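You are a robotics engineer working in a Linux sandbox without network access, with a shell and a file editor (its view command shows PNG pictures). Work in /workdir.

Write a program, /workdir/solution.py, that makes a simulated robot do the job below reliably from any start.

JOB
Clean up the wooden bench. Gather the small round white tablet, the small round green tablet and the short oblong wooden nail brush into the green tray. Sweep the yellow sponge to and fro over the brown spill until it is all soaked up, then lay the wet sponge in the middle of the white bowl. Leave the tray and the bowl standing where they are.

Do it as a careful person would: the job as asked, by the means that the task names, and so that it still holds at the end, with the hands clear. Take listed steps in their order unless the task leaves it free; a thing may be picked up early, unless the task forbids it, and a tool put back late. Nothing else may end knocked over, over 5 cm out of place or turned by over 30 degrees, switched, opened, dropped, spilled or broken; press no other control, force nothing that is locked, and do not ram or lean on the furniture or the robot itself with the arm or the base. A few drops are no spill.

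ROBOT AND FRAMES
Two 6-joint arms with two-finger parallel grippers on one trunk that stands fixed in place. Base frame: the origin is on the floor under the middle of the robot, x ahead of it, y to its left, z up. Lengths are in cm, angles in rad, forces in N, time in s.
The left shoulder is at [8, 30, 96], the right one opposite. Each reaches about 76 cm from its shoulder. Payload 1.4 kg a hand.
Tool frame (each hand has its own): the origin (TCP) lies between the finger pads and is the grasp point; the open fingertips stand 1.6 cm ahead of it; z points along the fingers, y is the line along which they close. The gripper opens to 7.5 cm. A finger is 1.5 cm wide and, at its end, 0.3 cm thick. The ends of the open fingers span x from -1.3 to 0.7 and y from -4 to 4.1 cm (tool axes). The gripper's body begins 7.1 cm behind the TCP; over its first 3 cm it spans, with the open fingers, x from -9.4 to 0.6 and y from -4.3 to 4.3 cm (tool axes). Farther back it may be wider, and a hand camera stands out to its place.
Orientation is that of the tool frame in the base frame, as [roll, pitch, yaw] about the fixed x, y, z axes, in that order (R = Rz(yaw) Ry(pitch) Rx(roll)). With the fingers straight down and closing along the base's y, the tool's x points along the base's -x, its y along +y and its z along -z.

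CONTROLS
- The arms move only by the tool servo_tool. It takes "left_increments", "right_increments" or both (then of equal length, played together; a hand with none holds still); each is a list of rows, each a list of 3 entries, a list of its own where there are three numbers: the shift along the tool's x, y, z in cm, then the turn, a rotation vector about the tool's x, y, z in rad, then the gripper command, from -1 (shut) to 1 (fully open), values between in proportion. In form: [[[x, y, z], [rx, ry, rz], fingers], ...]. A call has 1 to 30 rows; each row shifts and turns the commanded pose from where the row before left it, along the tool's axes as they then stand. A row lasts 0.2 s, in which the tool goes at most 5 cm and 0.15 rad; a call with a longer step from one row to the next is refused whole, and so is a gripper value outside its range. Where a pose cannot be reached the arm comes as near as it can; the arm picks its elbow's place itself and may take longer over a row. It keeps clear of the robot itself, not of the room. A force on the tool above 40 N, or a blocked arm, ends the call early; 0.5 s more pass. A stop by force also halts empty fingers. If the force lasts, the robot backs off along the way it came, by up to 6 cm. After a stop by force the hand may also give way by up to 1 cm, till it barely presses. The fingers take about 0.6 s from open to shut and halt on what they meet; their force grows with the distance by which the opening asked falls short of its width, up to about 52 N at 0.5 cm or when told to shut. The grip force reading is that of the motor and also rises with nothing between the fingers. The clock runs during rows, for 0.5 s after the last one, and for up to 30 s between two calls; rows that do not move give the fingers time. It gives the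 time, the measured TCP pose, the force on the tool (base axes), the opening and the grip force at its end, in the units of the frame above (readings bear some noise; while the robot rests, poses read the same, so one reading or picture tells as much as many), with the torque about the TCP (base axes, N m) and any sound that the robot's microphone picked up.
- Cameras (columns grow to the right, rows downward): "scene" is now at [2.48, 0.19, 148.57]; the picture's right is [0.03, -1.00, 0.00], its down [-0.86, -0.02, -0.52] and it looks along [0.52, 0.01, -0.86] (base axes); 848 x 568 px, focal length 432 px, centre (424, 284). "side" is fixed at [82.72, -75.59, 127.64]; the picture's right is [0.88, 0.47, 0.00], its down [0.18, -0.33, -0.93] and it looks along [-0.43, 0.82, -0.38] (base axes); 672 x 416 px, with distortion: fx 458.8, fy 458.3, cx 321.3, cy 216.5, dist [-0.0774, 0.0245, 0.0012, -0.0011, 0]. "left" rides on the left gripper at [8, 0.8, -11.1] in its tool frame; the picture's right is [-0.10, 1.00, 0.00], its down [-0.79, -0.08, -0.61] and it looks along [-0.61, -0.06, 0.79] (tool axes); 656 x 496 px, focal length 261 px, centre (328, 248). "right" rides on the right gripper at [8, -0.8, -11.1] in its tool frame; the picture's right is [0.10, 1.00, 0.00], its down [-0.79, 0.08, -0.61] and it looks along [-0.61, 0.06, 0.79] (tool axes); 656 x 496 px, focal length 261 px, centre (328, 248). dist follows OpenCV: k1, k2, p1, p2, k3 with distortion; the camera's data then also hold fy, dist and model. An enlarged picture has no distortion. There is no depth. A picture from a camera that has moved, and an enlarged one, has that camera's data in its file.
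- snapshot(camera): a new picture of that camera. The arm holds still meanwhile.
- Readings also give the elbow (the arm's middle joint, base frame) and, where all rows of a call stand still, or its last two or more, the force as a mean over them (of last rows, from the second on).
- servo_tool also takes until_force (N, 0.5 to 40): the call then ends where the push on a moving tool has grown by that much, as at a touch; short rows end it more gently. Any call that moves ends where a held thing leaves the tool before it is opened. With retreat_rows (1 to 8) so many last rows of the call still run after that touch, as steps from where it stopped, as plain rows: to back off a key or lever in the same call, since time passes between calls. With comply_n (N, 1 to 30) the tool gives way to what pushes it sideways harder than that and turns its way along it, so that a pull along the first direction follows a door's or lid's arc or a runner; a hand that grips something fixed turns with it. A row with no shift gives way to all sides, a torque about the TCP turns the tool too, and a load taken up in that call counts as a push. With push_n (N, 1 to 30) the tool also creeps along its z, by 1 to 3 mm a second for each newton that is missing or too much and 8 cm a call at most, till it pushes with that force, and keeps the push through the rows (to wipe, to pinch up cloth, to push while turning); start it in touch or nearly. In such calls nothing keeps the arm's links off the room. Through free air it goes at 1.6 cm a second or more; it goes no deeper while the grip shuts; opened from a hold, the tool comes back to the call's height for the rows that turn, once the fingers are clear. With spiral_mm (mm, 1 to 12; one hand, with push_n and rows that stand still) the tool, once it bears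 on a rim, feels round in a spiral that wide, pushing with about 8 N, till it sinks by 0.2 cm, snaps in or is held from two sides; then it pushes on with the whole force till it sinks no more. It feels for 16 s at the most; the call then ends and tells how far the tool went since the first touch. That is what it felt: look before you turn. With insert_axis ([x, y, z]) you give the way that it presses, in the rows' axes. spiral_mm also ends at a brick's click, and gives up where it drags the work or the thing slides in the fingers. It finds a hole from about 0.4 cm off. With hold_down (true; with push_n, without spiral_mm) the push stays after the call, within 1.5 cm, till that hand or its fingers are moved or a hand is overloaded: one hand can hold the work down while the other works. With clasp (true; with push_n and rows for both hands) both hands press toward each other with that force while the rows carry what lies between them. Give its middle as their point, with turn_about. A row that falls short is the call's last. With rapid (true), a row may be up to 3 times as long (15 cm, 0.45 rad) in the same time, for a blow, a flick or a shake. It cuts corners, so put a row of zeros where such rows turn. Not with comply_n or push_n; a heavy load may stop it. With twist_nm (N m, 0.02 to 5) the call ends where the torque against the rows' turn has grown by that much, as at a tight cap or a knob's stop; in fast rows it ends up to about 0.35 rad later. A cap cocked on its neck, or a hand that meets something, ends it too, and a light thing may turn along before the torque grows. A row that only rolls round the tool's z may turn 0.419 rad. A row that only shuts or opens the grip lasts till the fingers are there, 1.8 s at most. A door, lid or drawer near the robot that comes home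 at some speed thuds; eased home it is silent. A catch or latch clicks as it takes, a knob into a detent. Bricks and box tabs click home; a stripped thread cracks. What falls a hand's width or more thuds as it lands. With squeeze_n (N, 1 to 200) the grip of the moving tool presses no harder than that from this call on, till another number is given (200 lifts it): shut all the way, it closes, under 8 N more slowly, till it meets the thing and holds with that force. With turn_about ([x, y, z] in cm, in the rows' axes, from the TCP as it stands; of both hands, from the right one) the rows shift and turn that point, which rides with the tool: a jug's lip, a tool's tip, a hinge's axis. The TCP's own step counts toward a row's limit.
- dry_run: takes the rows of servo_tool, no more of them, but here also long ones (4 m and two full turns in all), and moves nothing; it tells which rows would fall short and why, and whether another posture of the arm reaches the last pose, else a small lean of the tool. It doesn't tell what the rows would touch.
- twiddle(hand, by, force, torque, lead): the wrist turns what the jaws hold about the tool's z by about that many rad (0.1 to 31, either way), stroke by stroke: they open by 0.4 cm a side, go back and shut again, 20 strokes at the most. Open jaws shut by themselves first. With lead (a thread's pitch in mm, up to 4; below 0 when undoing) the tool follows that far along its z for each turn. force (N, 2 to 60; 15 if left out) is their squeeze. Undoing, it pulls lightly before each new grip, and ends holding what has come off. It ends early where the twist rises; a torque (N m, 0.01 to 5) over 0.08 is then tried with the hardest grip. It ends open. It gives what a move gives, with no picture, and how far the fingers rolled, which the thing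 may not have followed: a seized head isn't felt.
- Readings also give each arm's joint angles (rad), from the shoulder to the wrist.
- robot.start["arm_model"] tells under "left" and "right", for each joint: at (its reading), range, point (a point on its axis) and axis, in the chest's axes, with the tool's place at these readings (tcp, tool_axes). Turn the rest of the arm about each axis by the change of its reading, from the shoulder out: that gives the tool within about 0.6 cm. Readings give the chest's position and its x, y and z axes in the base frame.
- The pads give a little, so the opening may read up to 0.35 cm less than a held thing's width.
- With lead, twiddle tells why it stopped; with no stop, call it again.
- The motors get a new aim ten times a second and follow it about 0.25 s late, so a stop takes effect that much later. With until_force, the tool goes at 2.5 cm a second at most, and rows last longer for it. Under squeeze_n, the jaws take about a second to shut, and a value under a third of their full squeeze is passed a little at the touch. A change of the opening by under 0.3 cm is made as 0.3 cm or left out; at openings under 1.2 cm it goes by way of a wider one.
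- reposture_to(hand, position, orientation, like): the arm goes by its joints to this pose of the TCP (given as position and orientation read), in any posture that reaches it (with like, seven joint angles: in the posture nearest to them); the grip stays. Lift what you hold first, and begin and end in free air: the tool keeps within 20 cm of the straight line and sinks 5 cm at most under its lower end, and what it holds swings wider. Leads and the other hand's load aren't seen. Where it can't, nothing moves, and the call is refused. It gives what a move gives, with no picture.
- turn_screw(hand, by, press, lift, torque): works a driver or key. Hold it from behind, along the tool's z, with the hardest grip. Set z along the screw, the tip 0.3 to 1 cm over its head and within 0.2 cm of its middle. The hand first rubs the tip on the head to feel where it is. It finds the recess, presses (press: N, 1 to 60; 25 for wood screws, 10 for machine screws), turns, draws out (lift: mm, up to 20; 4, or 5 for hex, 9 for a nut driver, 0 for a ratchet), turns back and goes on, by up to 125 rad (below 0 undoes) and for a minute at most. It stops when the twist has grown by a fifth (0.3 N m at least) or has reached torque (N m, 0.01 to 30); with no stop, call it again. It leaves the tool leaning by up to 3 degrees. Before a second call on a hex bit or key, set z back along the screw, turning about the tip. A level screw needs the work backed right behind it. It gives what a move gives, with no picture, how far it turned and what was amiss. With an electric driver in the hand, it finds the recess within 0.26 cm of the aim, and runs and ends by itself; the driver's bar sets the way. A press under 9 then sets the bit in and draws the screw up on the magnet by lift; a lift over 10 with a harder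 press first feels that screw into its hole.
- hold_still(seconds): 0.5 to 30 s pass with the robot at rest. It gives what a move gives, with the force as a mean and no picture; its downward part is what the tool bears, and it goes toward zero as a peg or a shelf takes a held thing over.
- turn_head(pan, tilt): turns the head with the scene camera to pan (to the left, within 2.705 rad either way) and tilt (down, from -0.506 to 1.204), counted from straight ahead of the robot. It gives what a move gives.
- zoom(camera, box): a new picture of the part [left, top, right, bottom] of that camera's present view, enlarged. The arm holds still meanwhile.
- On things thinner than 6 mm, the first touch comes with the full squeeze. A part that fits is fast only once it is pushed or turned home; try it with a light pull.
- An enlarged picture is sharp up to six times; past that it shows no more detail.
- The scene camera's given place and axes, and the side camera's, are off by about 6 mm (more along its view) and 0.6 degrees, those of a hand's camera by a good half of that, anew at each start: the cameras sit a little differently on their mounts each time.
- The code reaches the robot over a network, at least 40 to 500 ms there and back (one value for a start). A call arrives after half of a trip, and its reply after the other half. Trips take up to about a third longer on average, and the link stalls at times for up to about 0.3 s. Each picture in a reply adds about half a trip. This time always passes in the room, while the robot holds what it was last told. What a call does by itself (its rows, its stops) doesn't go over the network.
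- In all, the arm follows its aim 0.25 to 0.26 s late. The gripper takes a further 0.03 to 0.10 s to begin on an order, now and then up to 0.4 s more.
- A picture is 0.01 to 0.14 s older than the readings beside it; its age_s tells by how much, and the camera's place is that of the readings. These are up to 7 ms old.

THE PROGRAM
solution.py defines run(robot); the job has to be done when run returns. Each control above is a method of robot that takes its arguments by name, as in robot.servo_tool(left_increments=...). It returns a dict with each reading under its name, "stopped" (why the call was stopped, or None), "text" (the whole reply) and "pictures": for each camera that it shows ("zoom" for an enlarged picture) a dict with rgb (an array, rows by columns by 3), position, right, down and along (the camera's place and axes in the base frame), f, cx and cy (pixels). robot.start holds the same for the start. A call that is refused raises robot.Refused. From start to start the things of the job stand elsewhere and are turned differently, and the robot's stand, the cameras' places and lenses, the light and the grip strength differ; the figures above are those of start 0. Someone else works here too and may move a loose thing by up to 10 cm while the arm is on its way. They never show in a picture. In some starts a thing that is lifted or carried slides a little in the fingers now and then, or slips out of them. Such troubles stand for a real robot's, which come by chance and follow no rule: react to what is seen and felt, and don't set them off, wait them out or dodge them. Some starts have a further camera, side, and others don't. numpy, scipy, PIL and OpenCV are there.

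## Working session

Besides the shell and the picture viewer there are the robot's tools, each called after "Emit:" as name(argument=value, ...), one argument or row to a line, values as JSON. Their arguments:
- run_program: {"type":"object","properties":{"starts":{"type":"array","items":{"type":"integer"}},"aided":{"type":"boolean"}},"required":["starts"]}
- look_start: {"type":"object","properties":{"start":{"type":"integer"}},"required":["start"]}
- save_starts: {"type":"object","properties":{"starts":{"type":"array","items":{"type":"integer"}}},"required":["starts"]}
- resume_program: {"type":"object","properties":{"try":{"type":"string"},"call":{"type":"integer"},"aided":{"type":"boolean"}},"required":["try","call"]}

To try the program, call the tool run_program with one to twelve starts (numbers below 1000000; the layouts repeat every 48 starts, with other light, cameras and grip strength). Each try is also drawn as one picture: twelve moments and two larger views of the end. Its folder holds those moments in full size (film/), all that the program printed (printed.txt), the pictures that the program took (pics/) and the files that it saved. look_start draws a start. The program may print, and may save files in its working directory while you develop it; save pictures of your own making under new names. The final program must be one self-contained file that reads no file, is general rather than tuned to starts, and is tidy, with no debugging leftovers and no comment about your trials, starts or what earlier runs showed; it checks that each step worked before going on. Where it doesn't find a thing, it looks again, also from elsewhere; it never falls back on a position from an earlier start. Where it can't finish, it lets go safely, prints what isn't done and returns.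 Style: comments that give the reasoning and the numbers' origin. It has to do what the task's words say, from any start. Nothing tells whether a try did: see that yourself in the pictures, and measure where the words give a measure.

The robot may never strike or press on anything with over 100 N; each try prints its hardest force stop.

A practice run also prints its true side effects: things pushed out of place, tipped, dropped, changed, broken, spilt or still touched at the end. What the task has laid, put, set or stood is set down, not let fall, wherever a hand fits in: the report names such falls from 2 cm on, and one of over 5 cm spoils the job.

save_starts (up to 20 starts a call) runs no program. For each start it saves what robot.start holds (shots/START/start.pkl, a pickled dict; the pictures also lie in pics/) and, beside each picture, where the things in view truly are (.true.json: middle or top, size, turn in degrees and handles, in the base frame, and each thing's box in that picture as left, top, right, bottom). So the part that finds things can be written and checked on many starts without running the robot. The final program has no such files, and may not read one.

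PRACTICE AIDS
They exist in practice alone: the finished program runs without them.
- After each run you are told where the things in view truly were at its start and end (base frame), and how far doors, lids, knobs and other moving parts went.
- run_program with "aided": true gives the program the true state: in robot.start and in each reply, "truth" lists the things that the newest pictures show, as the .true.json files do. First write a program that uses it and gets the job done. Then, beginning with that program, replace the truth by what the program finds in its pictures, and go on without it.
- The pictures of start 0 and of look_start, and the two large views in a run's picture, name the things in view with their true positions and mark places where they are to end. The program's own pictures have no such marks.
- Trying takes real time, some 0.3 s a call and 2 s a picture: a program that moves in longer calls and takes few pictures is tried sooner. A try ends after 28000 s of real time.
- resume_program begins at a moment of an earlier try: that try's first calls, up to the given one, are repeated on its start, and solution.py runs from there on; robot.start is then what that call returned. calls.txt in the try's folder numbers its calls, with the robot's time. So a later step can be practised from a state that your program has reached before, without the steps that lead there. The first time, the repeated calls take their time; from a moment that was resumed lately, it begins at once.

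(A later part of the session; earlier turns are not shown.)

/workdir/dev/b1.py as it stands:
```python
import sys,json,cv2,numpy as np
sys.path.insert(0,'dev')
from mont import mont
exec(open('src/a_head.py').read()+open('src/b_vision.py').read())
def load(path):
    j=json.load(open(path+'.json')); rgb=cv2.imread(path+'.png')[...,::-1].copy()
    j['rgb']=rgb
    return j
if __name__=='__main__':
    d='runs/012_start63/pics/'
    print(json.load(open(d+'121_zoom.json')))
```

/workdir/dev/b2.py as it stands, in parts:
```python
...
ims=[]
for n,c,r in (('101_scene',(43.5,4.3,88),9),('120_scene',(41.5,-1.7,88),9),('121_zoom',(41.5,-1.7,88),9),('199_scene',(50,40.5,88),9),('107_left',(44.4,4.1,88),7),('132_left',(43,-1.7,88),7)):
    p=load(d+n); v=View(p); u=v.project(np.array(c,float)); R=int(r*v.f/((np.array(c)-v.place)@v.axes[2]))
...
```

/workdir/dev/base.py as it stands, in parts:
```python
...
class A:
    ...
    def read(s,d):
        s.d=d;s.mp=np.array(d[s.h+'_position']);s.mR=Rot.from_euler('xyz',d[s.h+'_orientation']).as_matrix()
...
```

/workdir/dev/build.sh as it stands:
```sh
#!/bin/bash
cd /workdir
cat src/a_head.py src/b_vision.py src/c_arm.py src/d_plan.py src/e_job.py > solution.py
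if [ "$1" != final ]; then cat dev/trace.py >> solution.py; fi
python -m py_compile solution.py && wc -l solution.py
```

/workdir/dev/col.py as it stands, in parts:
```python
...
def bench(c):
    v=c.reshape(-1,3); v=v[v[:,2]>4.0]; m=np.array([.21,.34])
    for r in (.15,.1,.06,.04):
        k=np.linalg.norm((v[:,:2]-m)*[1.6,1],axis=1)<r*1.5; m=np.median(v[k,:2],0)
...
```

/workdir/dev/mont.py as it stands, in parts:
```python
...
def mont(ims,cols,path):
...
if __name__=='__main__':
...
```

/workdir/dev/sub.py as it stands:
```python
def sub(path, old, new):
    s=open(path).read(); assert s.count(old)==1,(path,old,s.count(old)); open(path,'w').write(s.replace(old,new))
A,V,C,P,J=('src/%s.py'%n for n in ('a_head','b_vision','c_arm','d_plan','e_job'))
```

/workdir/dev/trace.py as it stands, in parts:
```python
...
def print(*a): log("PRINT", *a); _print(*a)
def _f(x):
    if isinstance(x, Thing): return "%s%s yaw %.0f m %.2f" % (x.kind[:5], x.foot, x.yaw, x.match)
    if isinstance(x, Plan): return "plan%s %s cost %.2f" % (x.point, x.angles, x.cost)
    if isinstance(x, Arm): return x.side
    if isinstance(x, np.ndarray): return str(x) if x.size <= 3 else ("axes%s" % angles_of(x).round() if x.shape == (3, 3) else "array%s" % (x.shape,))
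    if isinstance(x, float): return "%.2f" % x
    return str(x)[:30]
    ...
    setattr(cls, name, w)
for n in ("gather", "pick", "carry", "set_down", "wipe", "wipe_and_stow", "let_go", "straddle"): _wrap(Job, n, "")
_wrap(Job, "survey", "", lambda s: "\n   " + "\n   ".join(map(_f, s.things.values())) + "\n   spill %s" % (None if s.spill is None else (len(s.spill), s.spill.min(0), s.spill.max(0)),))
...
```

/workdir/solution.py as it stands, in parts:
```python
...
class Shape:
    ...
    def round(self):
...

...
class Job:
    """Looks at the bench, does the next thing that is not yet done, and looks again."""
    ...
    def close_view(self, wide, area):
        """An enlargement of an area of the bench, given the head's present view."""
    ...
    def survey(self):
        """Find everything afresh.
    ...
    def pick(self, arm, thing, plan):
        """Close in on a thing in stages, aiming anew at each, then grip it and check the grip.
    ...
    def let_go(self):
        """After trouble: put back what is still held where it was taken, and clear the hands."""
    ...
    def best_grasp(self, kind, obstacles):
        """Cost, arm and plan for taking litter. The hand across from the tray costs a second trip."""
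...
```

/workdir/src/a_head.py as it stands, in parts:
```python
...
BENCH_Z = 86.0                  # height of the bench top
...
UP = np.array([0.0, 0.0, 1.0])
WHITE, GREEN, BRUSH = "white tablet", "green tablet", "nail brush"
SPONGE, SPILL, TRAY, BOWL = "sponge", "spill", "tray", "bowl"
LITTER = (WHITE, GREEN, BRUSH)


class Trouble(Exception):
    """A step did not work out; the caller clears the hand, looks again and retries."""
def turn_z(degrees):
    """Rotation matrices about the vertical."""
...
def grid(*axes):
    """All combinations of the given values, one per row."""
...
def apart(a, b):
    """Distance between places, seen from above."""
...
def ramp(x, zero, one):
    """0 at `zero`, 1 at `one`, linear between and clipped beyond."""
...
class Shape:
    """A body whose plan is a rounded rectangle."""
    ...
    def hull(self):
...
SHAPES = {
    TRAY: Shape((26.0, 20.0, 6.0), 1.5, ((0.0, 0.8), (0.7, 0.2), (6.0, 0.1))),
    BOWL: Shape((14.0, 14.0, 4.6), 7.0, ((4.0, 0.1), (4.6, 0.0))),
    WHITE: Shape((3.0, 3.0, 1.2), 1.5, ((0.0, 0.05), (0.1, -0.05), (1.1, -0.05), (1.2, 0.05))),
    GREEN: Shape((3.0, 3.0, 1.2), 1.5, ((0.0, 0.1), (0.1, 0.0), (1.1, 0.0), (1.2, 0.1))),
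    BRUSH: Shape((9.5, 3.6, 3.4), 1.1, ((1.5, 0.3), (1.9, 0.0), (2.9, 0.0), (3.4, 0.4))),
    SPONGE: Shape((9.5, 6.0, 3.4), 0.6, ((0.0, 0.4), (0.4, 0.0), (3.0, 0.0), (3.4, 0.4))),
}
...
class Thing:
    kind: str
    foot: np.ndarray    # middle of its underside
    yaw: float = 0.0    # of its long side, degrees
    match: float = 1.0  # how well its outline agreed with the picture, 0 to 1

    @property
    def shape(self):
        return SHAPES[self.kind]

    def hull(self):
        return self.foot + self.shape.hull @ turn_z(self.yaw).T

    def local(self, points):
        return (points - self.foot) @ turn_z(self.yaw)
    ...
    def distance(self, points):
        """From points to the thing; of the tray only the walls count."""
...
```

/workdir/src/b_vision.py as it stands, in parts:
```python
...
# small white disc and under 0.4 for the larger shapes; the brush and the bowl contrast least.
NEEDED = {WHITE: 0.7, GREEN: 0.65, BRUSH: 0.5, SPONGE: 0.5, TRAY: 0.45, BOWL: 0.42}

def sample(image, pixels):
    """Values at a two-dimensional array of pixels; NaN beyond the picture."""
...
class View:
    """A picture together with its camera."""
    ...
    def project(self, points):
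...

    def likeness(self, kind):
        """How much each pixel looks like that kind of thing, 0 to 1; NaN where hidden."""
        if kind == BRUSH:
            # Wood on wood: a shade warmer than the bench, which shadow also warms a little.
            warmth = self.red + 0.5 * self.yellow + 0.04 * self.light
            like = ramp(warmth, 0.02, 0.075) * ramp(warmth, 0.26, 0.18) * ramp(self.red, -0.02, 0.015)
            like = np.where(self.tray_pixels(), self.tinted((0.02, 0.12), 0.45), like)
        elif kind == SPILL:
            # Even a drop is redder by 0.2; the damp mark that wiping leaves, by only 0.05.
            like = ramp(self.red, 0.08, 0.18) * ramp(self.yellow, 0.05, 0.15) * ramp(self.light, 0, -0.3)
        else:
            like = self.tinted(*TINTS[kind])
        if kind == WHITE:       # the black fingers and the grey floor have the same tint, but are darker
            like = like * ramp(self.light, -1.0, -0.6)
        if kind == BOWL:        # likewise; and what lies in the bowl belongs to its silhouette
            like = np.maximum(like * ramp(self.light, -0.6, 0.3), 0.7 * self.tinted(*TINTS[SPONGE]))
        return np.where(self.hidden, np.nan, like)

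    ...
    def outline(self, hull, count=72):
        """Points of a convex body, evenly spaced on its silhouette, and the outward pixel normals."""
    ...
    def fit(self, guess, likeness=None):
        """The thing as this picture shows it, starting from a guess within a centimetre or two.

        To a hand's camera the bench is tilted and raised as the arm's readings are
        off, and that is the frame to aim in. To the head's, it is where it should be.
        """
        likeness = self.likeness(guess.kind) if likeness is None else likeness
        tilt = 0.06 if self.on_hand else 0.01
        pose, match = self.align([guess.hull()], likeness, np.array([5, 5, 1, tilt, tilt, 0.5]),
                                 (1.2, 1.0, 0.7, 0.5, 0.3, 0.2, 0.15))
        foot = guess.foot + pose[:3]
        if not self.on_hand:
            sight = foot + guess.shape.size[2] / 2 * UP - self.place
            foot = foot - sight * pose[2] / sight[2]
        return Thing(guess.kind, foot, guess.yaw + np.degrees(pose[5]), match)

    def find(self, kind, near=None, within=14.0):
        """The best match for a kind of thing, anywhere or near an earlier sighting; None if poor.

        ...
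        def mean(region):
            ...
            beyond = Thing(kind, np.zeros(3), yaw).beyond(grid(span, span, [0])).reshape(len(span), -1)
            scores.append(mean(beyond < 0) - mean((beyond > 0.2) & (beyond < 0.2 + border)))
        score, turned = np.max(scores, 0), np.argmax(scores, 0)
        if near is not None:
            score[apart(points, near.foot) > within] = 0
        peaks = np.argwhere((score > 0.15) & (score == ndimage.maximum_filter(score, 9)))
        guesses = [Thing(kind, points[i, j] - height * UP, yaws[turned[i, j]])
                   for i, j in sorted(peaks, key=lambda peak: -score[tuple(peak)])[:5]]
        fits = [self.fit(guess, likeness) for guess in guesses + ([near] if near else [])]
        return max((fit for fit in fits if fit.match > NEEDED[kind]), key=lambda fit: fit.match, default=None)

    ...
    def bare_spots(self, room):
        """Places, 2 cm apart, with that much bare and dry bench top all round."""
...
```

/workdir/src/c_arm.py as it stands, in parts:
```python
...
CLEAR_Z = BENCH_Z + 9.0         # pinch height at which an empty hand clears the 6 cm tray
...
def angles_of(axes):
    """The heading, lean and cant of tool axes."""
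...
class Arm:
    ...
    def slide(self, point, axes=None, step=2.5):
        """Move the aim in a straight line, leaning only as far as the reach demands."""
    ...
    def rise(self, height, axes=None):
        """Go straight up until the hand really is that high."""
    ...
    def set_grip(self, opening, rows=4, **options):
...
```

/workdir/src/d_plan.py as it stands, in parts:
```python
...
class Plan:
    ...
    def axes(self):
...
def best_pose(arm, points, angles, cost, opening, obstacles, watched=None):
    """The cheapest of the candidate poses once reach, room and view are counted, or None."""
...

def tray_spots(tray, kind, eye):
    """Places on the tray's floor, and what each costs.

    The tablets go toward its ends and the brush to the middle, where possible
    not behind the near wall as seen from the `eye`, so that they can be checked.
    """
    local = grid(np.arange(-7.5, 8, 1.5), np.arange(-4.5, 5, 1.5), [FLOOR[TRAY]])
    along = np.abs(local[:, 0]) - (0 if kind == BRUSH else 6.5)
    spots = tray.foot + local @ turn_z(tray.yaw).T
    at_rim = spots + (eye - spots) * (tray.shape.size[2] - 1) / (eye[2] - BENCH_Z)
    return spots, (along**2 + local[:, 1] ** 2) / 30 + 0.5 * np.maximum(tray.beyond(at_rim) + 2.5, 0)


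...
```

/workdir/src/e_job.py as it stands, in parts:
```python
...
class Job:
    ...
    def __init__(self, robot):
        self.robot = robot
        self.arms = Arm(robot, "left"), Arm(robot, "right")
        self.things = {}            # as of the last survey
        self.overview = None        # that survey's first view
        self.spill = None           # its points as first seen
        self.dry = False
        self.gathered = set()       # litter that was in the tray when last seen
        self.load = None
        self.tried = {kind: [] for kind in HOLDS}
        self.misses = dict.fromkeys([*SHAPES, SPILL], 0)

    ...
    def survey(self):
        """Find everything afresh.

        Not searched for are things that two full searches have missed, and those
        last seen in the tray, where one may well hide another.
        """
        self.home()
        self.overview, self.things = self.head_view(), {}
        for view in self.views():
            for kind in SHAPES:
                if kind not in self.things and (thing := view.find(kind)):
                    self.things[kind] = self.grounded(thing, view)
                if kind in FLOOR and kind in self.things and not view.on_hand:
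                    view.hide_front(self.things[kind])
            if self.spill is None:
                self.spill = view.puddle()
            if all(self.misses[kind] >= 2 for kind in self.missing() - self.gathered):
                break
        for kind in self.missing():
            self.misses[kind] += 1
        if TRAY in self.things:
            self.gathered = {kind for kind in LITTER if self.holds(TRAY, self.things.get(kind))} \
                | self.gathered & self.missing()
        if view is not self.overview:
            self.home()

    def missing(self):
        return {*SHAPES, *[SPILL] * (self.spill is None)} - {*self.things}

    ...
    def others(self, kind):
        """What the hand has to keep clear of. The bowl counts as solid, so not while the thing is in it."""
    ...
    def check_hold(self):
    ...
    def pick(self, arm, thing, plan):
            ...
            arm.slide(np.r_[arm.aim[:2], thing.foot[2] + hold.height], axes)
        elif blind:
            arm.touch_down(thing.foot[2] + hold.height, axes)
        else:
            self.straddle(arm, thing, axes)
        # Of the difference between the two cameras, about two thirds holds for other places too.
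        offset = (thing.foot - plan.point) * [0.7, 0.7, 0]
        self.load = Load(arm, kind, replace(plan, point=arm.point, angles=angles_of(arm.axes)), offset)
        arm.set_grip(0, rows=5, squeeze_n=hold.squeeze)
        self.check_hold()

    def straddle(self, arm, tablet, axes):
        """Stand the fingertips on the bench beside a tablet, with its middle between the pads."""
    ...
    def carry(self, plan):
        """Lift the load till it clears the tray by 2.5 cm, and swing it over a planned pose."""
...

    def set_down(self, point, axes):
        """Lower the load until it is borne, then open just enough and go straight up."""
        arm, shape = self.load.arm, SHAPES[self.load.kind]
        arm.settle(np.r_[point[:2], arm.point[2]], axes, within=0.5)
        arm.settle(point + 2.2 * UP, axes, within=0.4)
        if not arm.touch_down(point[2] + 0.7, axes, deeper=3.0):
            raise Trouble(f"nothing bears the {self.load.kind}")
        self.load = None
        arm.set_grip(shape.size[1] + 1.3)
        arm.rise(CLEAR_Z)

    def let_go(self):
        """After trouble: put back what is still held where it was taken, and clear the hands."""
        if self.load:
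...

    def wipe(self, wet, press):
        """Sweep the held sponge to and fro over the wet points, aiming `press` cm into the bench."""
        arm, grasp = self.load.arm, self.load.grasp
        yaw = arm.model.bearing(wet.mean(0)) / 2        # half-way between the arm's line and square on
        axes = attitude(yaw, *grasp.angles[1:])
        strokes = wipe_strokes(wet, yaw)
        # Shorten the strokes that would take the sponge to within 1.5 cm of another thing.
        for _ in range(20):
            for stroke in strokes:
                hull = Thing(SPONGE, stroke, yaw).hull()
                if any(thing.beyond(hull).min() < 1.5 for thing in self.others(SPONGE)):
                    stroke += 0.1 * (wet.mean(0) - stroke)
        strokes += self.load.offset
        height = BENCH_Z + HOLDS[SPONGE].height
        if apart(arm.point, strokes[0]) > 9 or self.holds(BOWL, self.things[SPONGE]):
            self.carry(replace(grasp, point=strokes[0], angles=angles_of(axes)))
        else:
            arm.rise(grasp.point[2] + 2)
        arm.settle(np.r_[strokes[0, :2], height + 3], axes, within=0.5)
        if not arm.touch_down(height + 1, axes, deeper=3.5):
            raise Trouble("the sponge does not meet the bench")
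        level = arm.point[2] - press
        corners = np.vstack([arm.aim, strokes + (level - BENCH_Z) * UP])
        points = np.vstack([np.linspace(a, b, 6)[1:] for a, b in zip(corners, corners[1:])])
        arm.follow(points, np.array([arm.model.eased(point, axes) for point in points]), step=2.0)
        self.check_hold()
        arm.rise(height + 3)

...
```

View /workdir/dev/a.png

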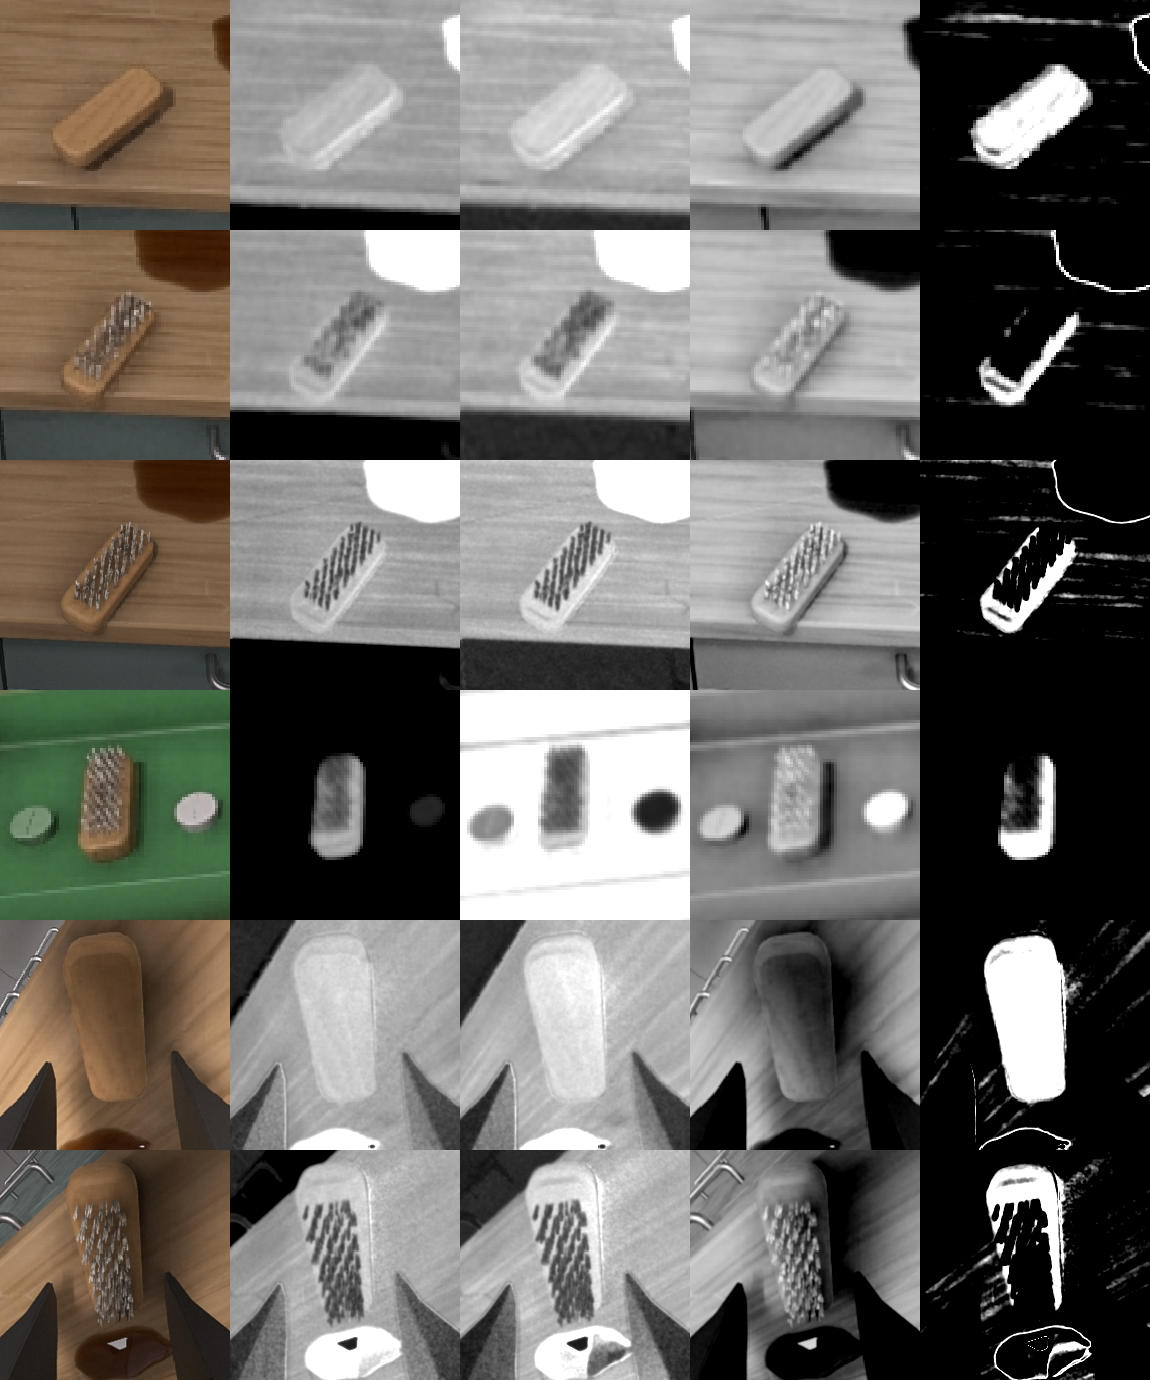

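```bash
cd /workdir && cp -r src /tmp/src_before_roll && cat > /tmp/e.py <<'E'
import sys; sys.path.insert(0,'dev')
from sub import *
sub(A, '''LITTER = (WHITE, GREEN, BRUSH)
''', '''LITTER = (WHITE, GREEN, BRUSH)
THINGS = (TRAY, BOWL, *LITTER, SPONGE)
OVERTURNED = "overturned brush"     # only a second look of the brush: on its side or back after a fall
''')
sub(V, '''    SPONGE: Shape((9.5, 6.0, 3.4)''', '''    OVERTURNED: Shape((9.3, 3.3, 3.4), 1.1, ((0.0, 0.3), (0.4, 0.0), (2.6, 0.0), (3.4, 0.4))),
    SPONGE: Shape((9.5, 6.0, 3.4)''')
sub(V, '''    match: float = 1.0  # how well its outline agreed with the picture, 0 to 1
''', '''    match: float = 1.0  # how well its outline agreed with the picture, 0 to 1
    bristles: tuple = ()    # the way they point, if it is the brush and overturned
''')
sub(V, '''BRUSH: 0.5, SPONGE: 0.5''', '''BRUSH: 0.5, OVERTURNED: 0.5, SPONGE: 0.5''')
sub(V, '''        elif kind == SPILL:
''', '''        elif kind == OVERTURNED:
            like = np.maximum(self.likeness(BRUSH), self.bristly())
            like = ndimage.grey_closing(np.nan_to_num(like), self.tuft_gap())
        elif kind == SPILL:
''')
sub(V, '''    def likeness(self, kind):
''', '''    def tuft_gap(self):
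        """Pixels that span the 0.6 cm between the brush's tufts, at about the bench's distance."""
        return int(0.6 * self.f / (self.place[2] - BENCH_Z + 5)) | 1

    def bristly(self):
        """How much each pixel looks like the brush's grey tufts, with the wood showing between them."""
        grey = ramp(self.yellow, -0.03, -0.1) * ramp(self.red, -0.33, -0.25) * ramp(self.light, -1.3, -0.9)
        return ndimage.grey_closing(grey, self.tuft_gap())

    def likeness(self, kind):
''')
sub(V, '''        return Thing(guess.kind, foot, guess.yaw + np.degrees(pose[5]), match)

    def find(self, kind, near=None, within=14.0):
''', '''        return replace(guess, foot=foot, yaw=guess.yaw + np.degrees(pose[5]), match=match)

    def find(self, kind, near=None):
        """A thing anywhere or near an earlier sighting, or None; of the brush also how it lies."""
        thing = self.search(kind, near)
        if kind == BRUSH and (block := self.search(OVERTURNED, near)):
            # Bristles on both halves of its top mean it lies on its back, on one half on its side.
            top = grid(np.linspace(-3, 3, 13), [-1.1, -0.8, -0.5, 0.5, 0.8, 1.1], [3.1]).reshape(13, 6, 3)
            grey = np.nan_to_num(sample(self.bristly(), self.project(block.foot + top @ turn_z(block.yaw).T)))
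            right, left = grey[:, :3].mean(), grey[:, 3:].mean()
            if max(right, left) > 0.5 and (thing is None or apart(thing.foot, block.foot) < 3):
                way = UP if min(right, left) > 0.5 else turn_z(block.yaw)[:, 1] * np.sign(left - right)
                return replace(block, kind=BRUSH, bristles=tuple(way))
        return thing

    def search(self, kind, near, within=14.0):
''')
sub(V, '''        fits = [self.fit(guess, likeness) for guess in guesses + ([near] if near else [])]
''', '''        guesses += [Thing(kind, near.foot, near.yaw)] if near else []
        fits = [self.fit(guess, likeness) for guess in guesses]
''')
sub(P, '''def tray_spots(''', '''def plan_roll(arm, brush, grasp, spots, obstacles):
    """Choose one of the spots and an attitude that tips the held brush over an edge, bristles downward.

    Its section is about square and it balances at 45 to 55 degrees; 67 leaves room
    for the hand's error and still keeps the gripper's body off the bench.
    """
    turns = Rotation.from_rotvec(np.outer(np.radians([-67, 67]), turn_z(brush.yaw)[:, 0])).as_matrix()
    turns = turns[(turns @ brush.bristles)[:, 2] < brush.bristles[2]]
    attitudes = angles_of((turn_z(np.arange(-180, 180, 10))[:, None] @ turns @ grasp.axes).reshape(-1, 3, 3))
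    spot, turned = grid(np.arange(len(spots)), np.arange(len(attitudes))).T
    points = spots[spot] + 2.4 * UP         # half the section's diagonal
    return best_pose(arm, points, attitudes[turned], (apart(points, brush.foot) / 20) ** 2, 5.0, obstacles)


def tray_spots(''')
sub(J, '''        self.misses = dict.fromkeys([*SHAPES, SPILL], 0)''', '''        self.misses = dict.fromkeys([*THINGS, SPILL], 0)''')
sub(J, '''            for kind in SHAPES:
                if kind not in self.things and''', '''            for kind in THINGS:
                if kind not in self.things and''')
sub(J, '''        return {*SHAPES, *[SPILL]''', '''        return {*THINGS, *[SPILL]''')
sub(J, '''        arm.set_grip(0, rows=5, squeeze_n=hold.squeeze)
        self.check_hold()
''', '''        arm.set_grip(0, rows=5, squeeze_n=hold.squeeze)
        self.check_hold()
        return thing
''')
sub(J, '''    def set_down(self, point, axes):
        """Lower the load until it is borne, then open just enough and go straight up."""''', '''    def set_down(self, point, axes, back_out=False):
        """Lower the load until it is borne, then open just enough and go straight up.

        With a finger under the load, the hand first has to `back_out` along the fingers.
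        """''')
sub(J, '''        arm.set_grip(shape.size[1] + 1.3)
        arm.rise(CLEAR_Z)
''', '''        arm.set_grip(shape.size[1] + 1.3)
        if back_out:
            arm.slide(arm.aim - 5 * axes[:, 2], step=1.0)
        arm.rise(CLEAR_Z)
''')
sub(J, '''    def wipe(self, wet, press):''', '''    def roll(self, brush):
        """Give the held, overturned brush a quarter turn toward upright, on a bare part of the bench."""
        plan = plan_roll(self.load.arm, brush, self.load.grasp, self.overview.bare_spots(6.5), self.others(BRUSH))
        if plan is None:
            raise Trouble("there is no room to turn the brush over")
        self.carry(plan)
        self.set_down(plan.point + self.load.offset, plan.axes, back_out=True)

    def wipe(self, wet, press):''')
E
python /tmp/e.py && cat > dev/b3.py <<'E'
import sys; sys.path.insert(0,'dev')
from b1 import *
np.set_printoptions(precision=2,suppress=True,linewidth=200)
d='runs/012_start63/pics/'
ims=[]
for n,c,r in (('101_scene',(43.5,4.3,88),9),('120_scene',(41.5,-1.7,88),9),('121_zoom',(41.5,-1.7,88),9),('199_scene',(50,40.5,88),9),('107_left',(44.4,4.1,88),7),('132_left',(43,-1.7,88),7)):
    hand='left' in n
    p=load(d+n); v=View(p,hand); u=v.project(np.array(c,float)); R=int(r*v.f/((np.array(c)-v.place)@v.axes[2]))
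    M=np.array([[115/R,0,115-u[0]*115/R],[0,115/R,115-u[1]*115/R]])
    crop=lambda a: cv2.warpAffine(a,M,(230,230),flags=cv2.INTER_NEAREST)
    g=lambda a,lo,hi: np.dstack([np.uint8(255*ramp(np.nan_to_num(a),lo,hi))]*3)
    near=Thing(BRUSH,np.array([c[0],c[1],86.]),140) if hand else None
    t=v.find(BRUSH,near); b=v.search(OVERTURNED,near); print(n,t,b and b.match,v.tuft_gap())
    im=crop(p['rgb'])
    if b: cv2.polylines(im,[np.int32(v.project(v.outline(b.hull())[0])@M[:,:2].T+M[:,2])],True,(255,0,255))
    ims+= [im,crop(g(v.bristly(),0,1)),crop(g(v.likeness(OVERTURNED),0,1))]
mont(ims,6,'dev/a.png')
E
python dev/b3.py
```

```text
Traceback (most recent call last):
  File "/tmp/e.py", line 8, in <module>
    sub(V, '''    SPONGE: Shape((9.5, 6.0, 3.4)''', '''    OVERTURNED: Shape((9.3, 3.3, 3.4), 1.1, ((0.0, 0.3), (0.4, 0.0), (2.6, 0.0), (3.4, 0.4))),
    ~~~^^^^^^^^^^^^^^^^^^^^^^^^^^^^^^^^^^^^^^^^^^^^^^^^^^^^^^^^^^^^^^^^^^^^^^^^^^^^^^^^^^^^^^^^^^^^^^^^^^^^^^^^^^^^^^^^^^^^^^^^^^^^^^^^^^^^^^^^^^^^^^
  File "/workdir/dev/sub.py", line 2, in sub
    s=open(path).read(); assert s.count(old)==1,(path,old,s.count(old)); open(path,'w').write(s.replace(old,new))
                                ^^^^^^^^^^^^^^^
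AssertionError: ('src/b_vision.py', '    SPONGE: Shape((9.5, 6.0, 3.4)', 0)
python3.13: can't open file '/workdir/dev/b3.py': [Errno 2] No such file or directory
```

View /workdir/dev/a.png

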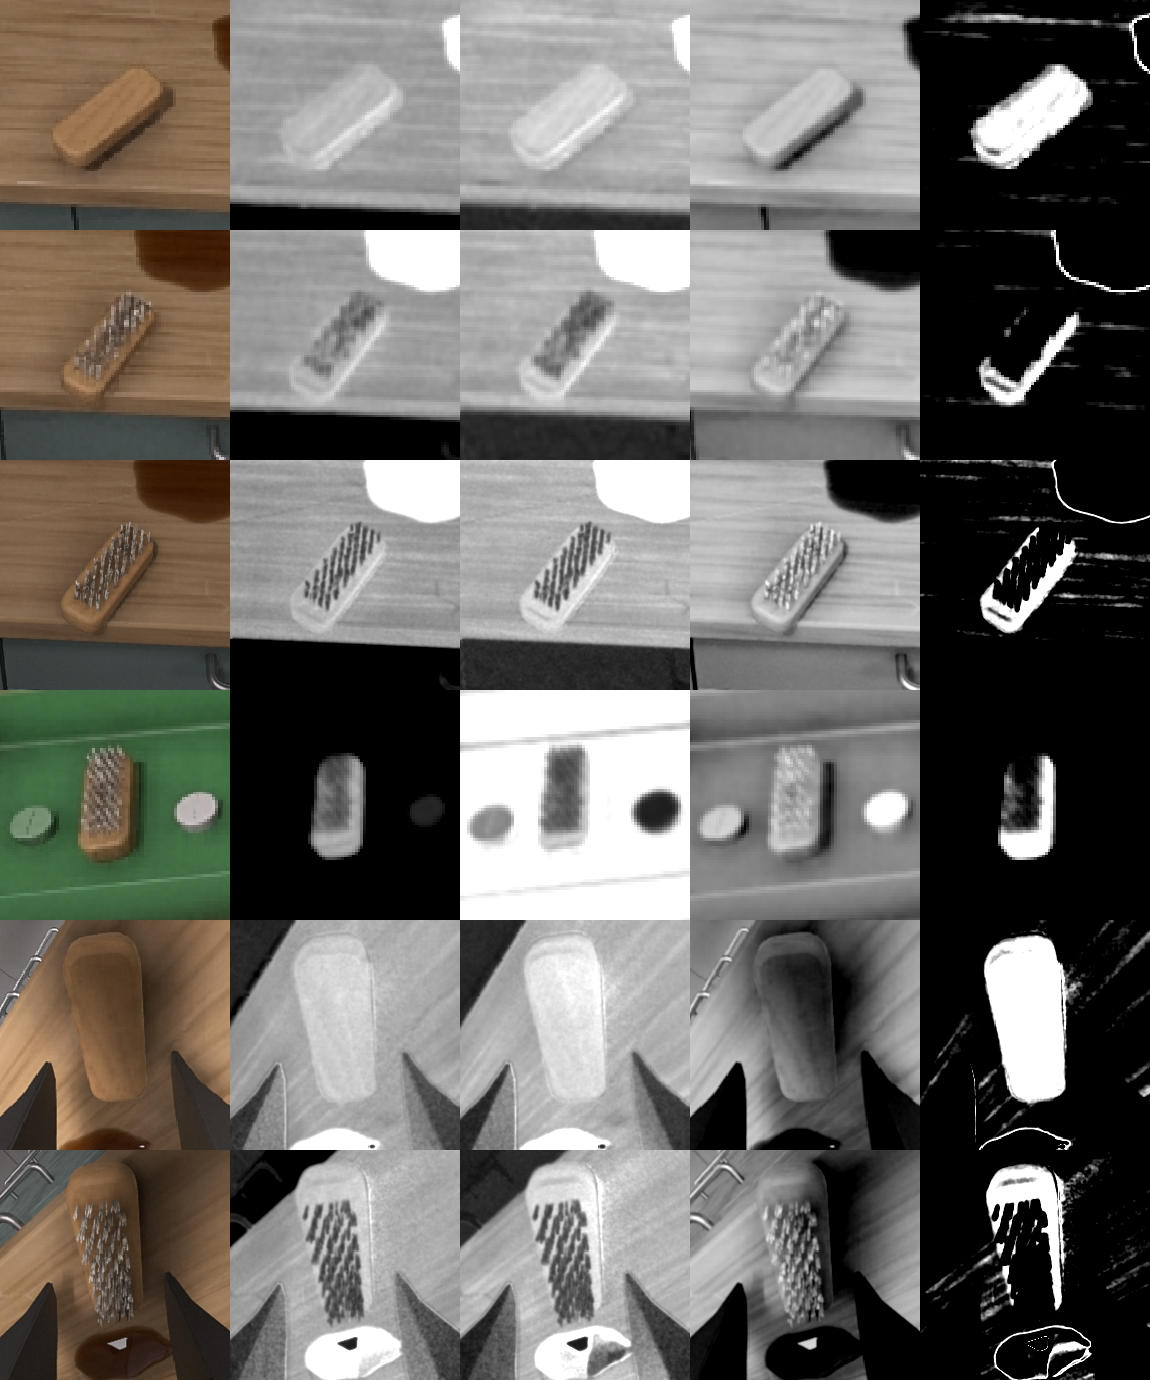

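```bash
cd /workdir && cp /tmp/src_before_roll/*.py src/ && wc -l src/* && grep -n "class Thing\|^SHAPES\|seeing" src/*.py
python - <<'E'
s=open('/tmp/e.py').read()
s=s.replace("sub(V, '''    SPONGE: Shape","sub(A, '''    SPONGE: Shape").replace("sub(V, '''    match: float","sub(A, '''    match: float")
open('/tmp/e.py','w').write(s)
E
python /tmp/e.py; cat > dev/b3.py <<'E'
import sys; sys.path.insert(0,'dev')
from b1 import *
np.set_printoptions(precision=2,suppress=True,linewidth=200)
d='runs/012_start63/pics/'
ims=[]
for n,c,r in (('101_scene',(43.5,4.3,88),9),('120_scene',(41.5,-1.7,88),9),('121_zoom',(41.5,-1.7,88),9),('199_scene',(50,40.5,88),9),('107_left',(44.4,4.1,88),7),('132_left',(43,-1.7,88),7)):
    hand='left' in n
    p=load(d+n); v=View(p,hand); u=v.project(np.array(c,float)); R=int(r*v.f/((np.array(c)-v.place)@v.axes[2]))
    M=np.array([[115/R,0,115-u[0]*115/R],[0,115/R,115-u[1]*115/R]])
    crop=lambda a: cv2.warpAffine(a,M,(230,230),flags=cv2.INTER_NEAREST)
    g=lambda a,lo,hi: np.dstack([np.uint8(255*ramp(np.nan_to_num(a),lo,hi))]*3)
    near=Thing(BRUSH,np.array([c[0],c[1],86.]),140) if hand else None
    t=v.find(BRUSH,near); b=v.search(OVERTURNED,near); print(n,t,b and b.match,v.tuft_gap())
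    im=crop(p['rgb'])
    if b: cv2.polylines(im,[np.int32(v.project(v.outline(b.hull())[0])@M[:,:2].T+M[:,2])],True,(255,0,255))
    ims+= [im,crop(g(v.bristly(),0,1)),crop(g(v.likeness(OVERTURNED),0,1))]
mont(ims,6,'dev/a.png')
E
python dev/b3.py
```

```text
  123 src/a_head.py
  256 src/b_vision.py
  273 src/c_arm.py
  130 src/d_plan.py
  378 src/e_job.py
 1160 total
src/a_head.py:75:SHAPES = {
src/a_head.py:88:class Thing:
src/b_vision.py:1:# -------------------------------------------------------------------- seeing
101_scene Thing(kind='nail brush', foot=array([43.07,  4.52, 86.  ]), yaw=np.float64(135.27359633987285), match=np.float64(0.7604351043701172), bristles=()) 0.7177642186482748 3
120_scene Thing(kind='nail brush', foot=array([41.55, -1.34, 86.  ]), yaw=np.float64(146.60665844736607), match=np.float64(0.7339540587531196), bristles=(np.float64(0.0), np.float64(0.0), np.float64(1.0))) 0.7339540587531196 3
121_zoom Thing(kind='nail brush', foot=array([41.65, -1.24, 86.  ]), yaw=np.float64(147.11226392756492), match=np.float64(0.6635453965928819), bristles=(np.float64(0.0), np.float64(0.0), np.float64(1.0))) 0.6635453965928819 9
199_scene Thing(kind='nail brush', foot=array([50.36, 41.31, 86.  ]), yaw=np.float64(15.983137093293546), match=np.float64(0.8964809841579862), bristles=(np.float64(0.0), np.float64(0.0), np.float64(1.0))) 0.8964809841579862 3
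107_left Thing(kind='nail brush', foot=array([43.81,  4.42, 86.45]), yaw=np.float64(133.5982871703854), match=np.float64(0.7870874934726291), bristles=()) 0.632875124613444 7
132_left Thing(kind='nail brush', foot=array([42.15, -1.32, 86.4 ]), yaw=np.float64(145.5805060969224), match=np.float64(0.5569863849216037), bristles=(np.float64(0.0), np.float64(0.0), np.float64(1.0))) 0.5569863849216037 7
```

View /workdir/dev/a.png

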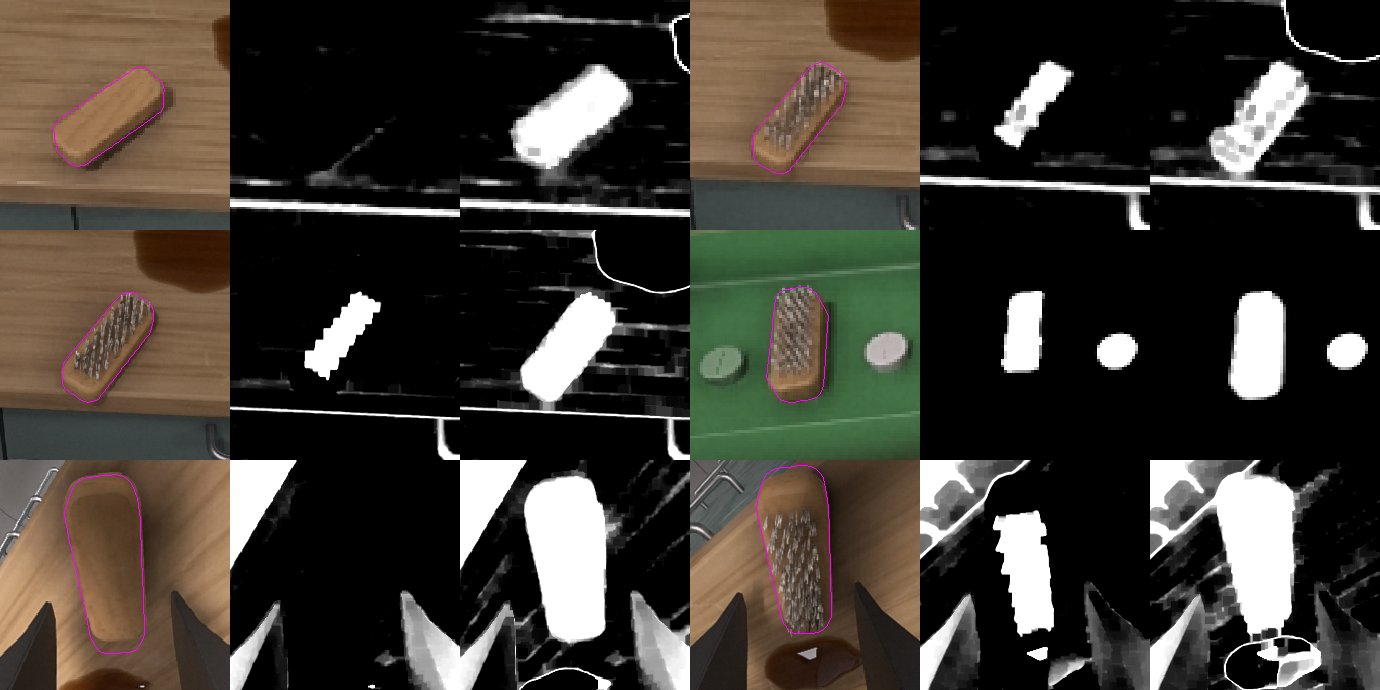

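```bash
cd /workdir && sed -i 's|% (x.kind\[:5\], x.foot, x.yaw, x.match)|% (x.kind[:5], x.foot, x.yaw, x.match) + (" BRISTLES %s" % np.array(x.bristles) if x.bristles else "")|; s|"let_go", "straddle")|"let_go", "straddle", "roll")|' dev/trace.py && cat > dev/rolltest.py <<'E'
def run(robot):
    job = Job(robot)
    for k in range(4):
        try:
            job.survey()
            b = job.things[BRUSH]
            job.close_view(job.overview, b.foot[:2] + np.array([[-25, -30], [25, 30]]))
            cost, arm, plan = job.best_grasp(BRUSH, job.others(BRUSH))
            brush = job.pick(arm, b, plan)
            job.tried[BRUSH].clear()
            print(k, "head", np.round(b.bristles, 1), "hand", np.round(brush.bristles, 1), "width", arm.opening)
            if k < 2 or not brush.bristles:
                brush = replace(brush, bristles=tuple(-np.array(brush.bristles)) if brush.bristles and brush.bristles[2] < .5 else tuple(UP))
            job.roll(brush)
        except Trouble as t:
            print("trouble", t); job.let_go()
    job.survey()
    print("end", job.things.get(BRUSH))
E
dev/build.sh && cat dev/rolltest.py >> solution.py
```

```text
1268 solution.py
```

Emit:
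run_program(
  starts=[0],
  aided=true,
)

```text
start 0: the program ran to its end; ended at 142 s after 91 calls; force stops 0; side effects: nail brush tipped; picture: runs/013_start0/film.png
truly, at the start (base frame, cm): descaling tablet middle [43.9, -10.4, 86.6], turned 32.0 degrees; peg tray top [51.2, 34.5, 86.4], turned 74.0 degrees; toilet tablet middle [62.8, -2.6, 86.6], turned -179.0 degrees; nail brush middle [46.5, 15.6, 87.7], turned 4.0 degrees; cleaning sponge middle [57.0, -20.0, 87.7]; manicure bowl top [50.4, -34.7, 86.4], turned 91.0 degrees; manicure bowl middle [50.4, -34.7, 88.3], turned 91.0 degrees; peg tray middle [51.2, 34.5, 89.0], turned 74.0 degrees; right bench top drawer middle [58.8, -18.0, 73.6], slid to 0.0 (shut 0.0, open 34.3); right bench second drawer middle [58.7, -18.0, 59.3], slid to 0.0 (shut 0.0, open 34.3); bench cupboard right door middle [41.9, 27.1, 45.8], turned to 0.0 degrees (shut 0.0, open 100.0); wax spatula middle [75.0, 23.5, 86.1], turned -94.0 degrees
truly, at the end (base frame, cm): descaling tablet middle [43.9, -10.4, 86.6], turned 32.0 degrees; peg tray top [51.2, 34.6, 86.4], turned 74.0 degrees; toilet tablet middle [62.8, -2.6, 86.6], turned -179.0 degrees; nail brush middle [46.0, 9.2, 87.8], turned 144.0 degrees; cleaning sponge middle [57.0, -20.0, 87.7]; manicure bowl top [50.4, -34.7, 86.4], turned 91.0 degrees; manicure bowl middle [50.4, -34.7, 88.3], turned 91.0 degrees; peg tray middle [51.2, 34.6, 89.0], turned 74.0 degrees
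truly, parts that move: right bench top drawer slides from 0 (shut) to 343 (open) mm: 0 at the start, 0 to 0 on the way, 0 at the end; right bench second drawer slides from 0 (shut) to 343 (open) mm: 0 at the start, 0 to 0 on the way, 0 at the end; bench cupboard right door turns from 0 (shut) to 100 (open) degrees: 0 at the start, 0 to 0 on the way, 0 at the end
trouble the nail brush is not where it was
1 head [] hand [] width 3.55
2 head [] hand [ 1.   0.1 -0. ] width 3.36
3 head [] hand [] width 3.55
end Thing(kind='nail brush', foot=array([46.75,  8.69, 86.  ]), yaw=np.float64(143.85293179354778), match=np.float64(0.8584610091315376), bristles=(np.float64(0.5898599182593974), np.float64(0.8075055893497066), np.float64(-0.0)))
```

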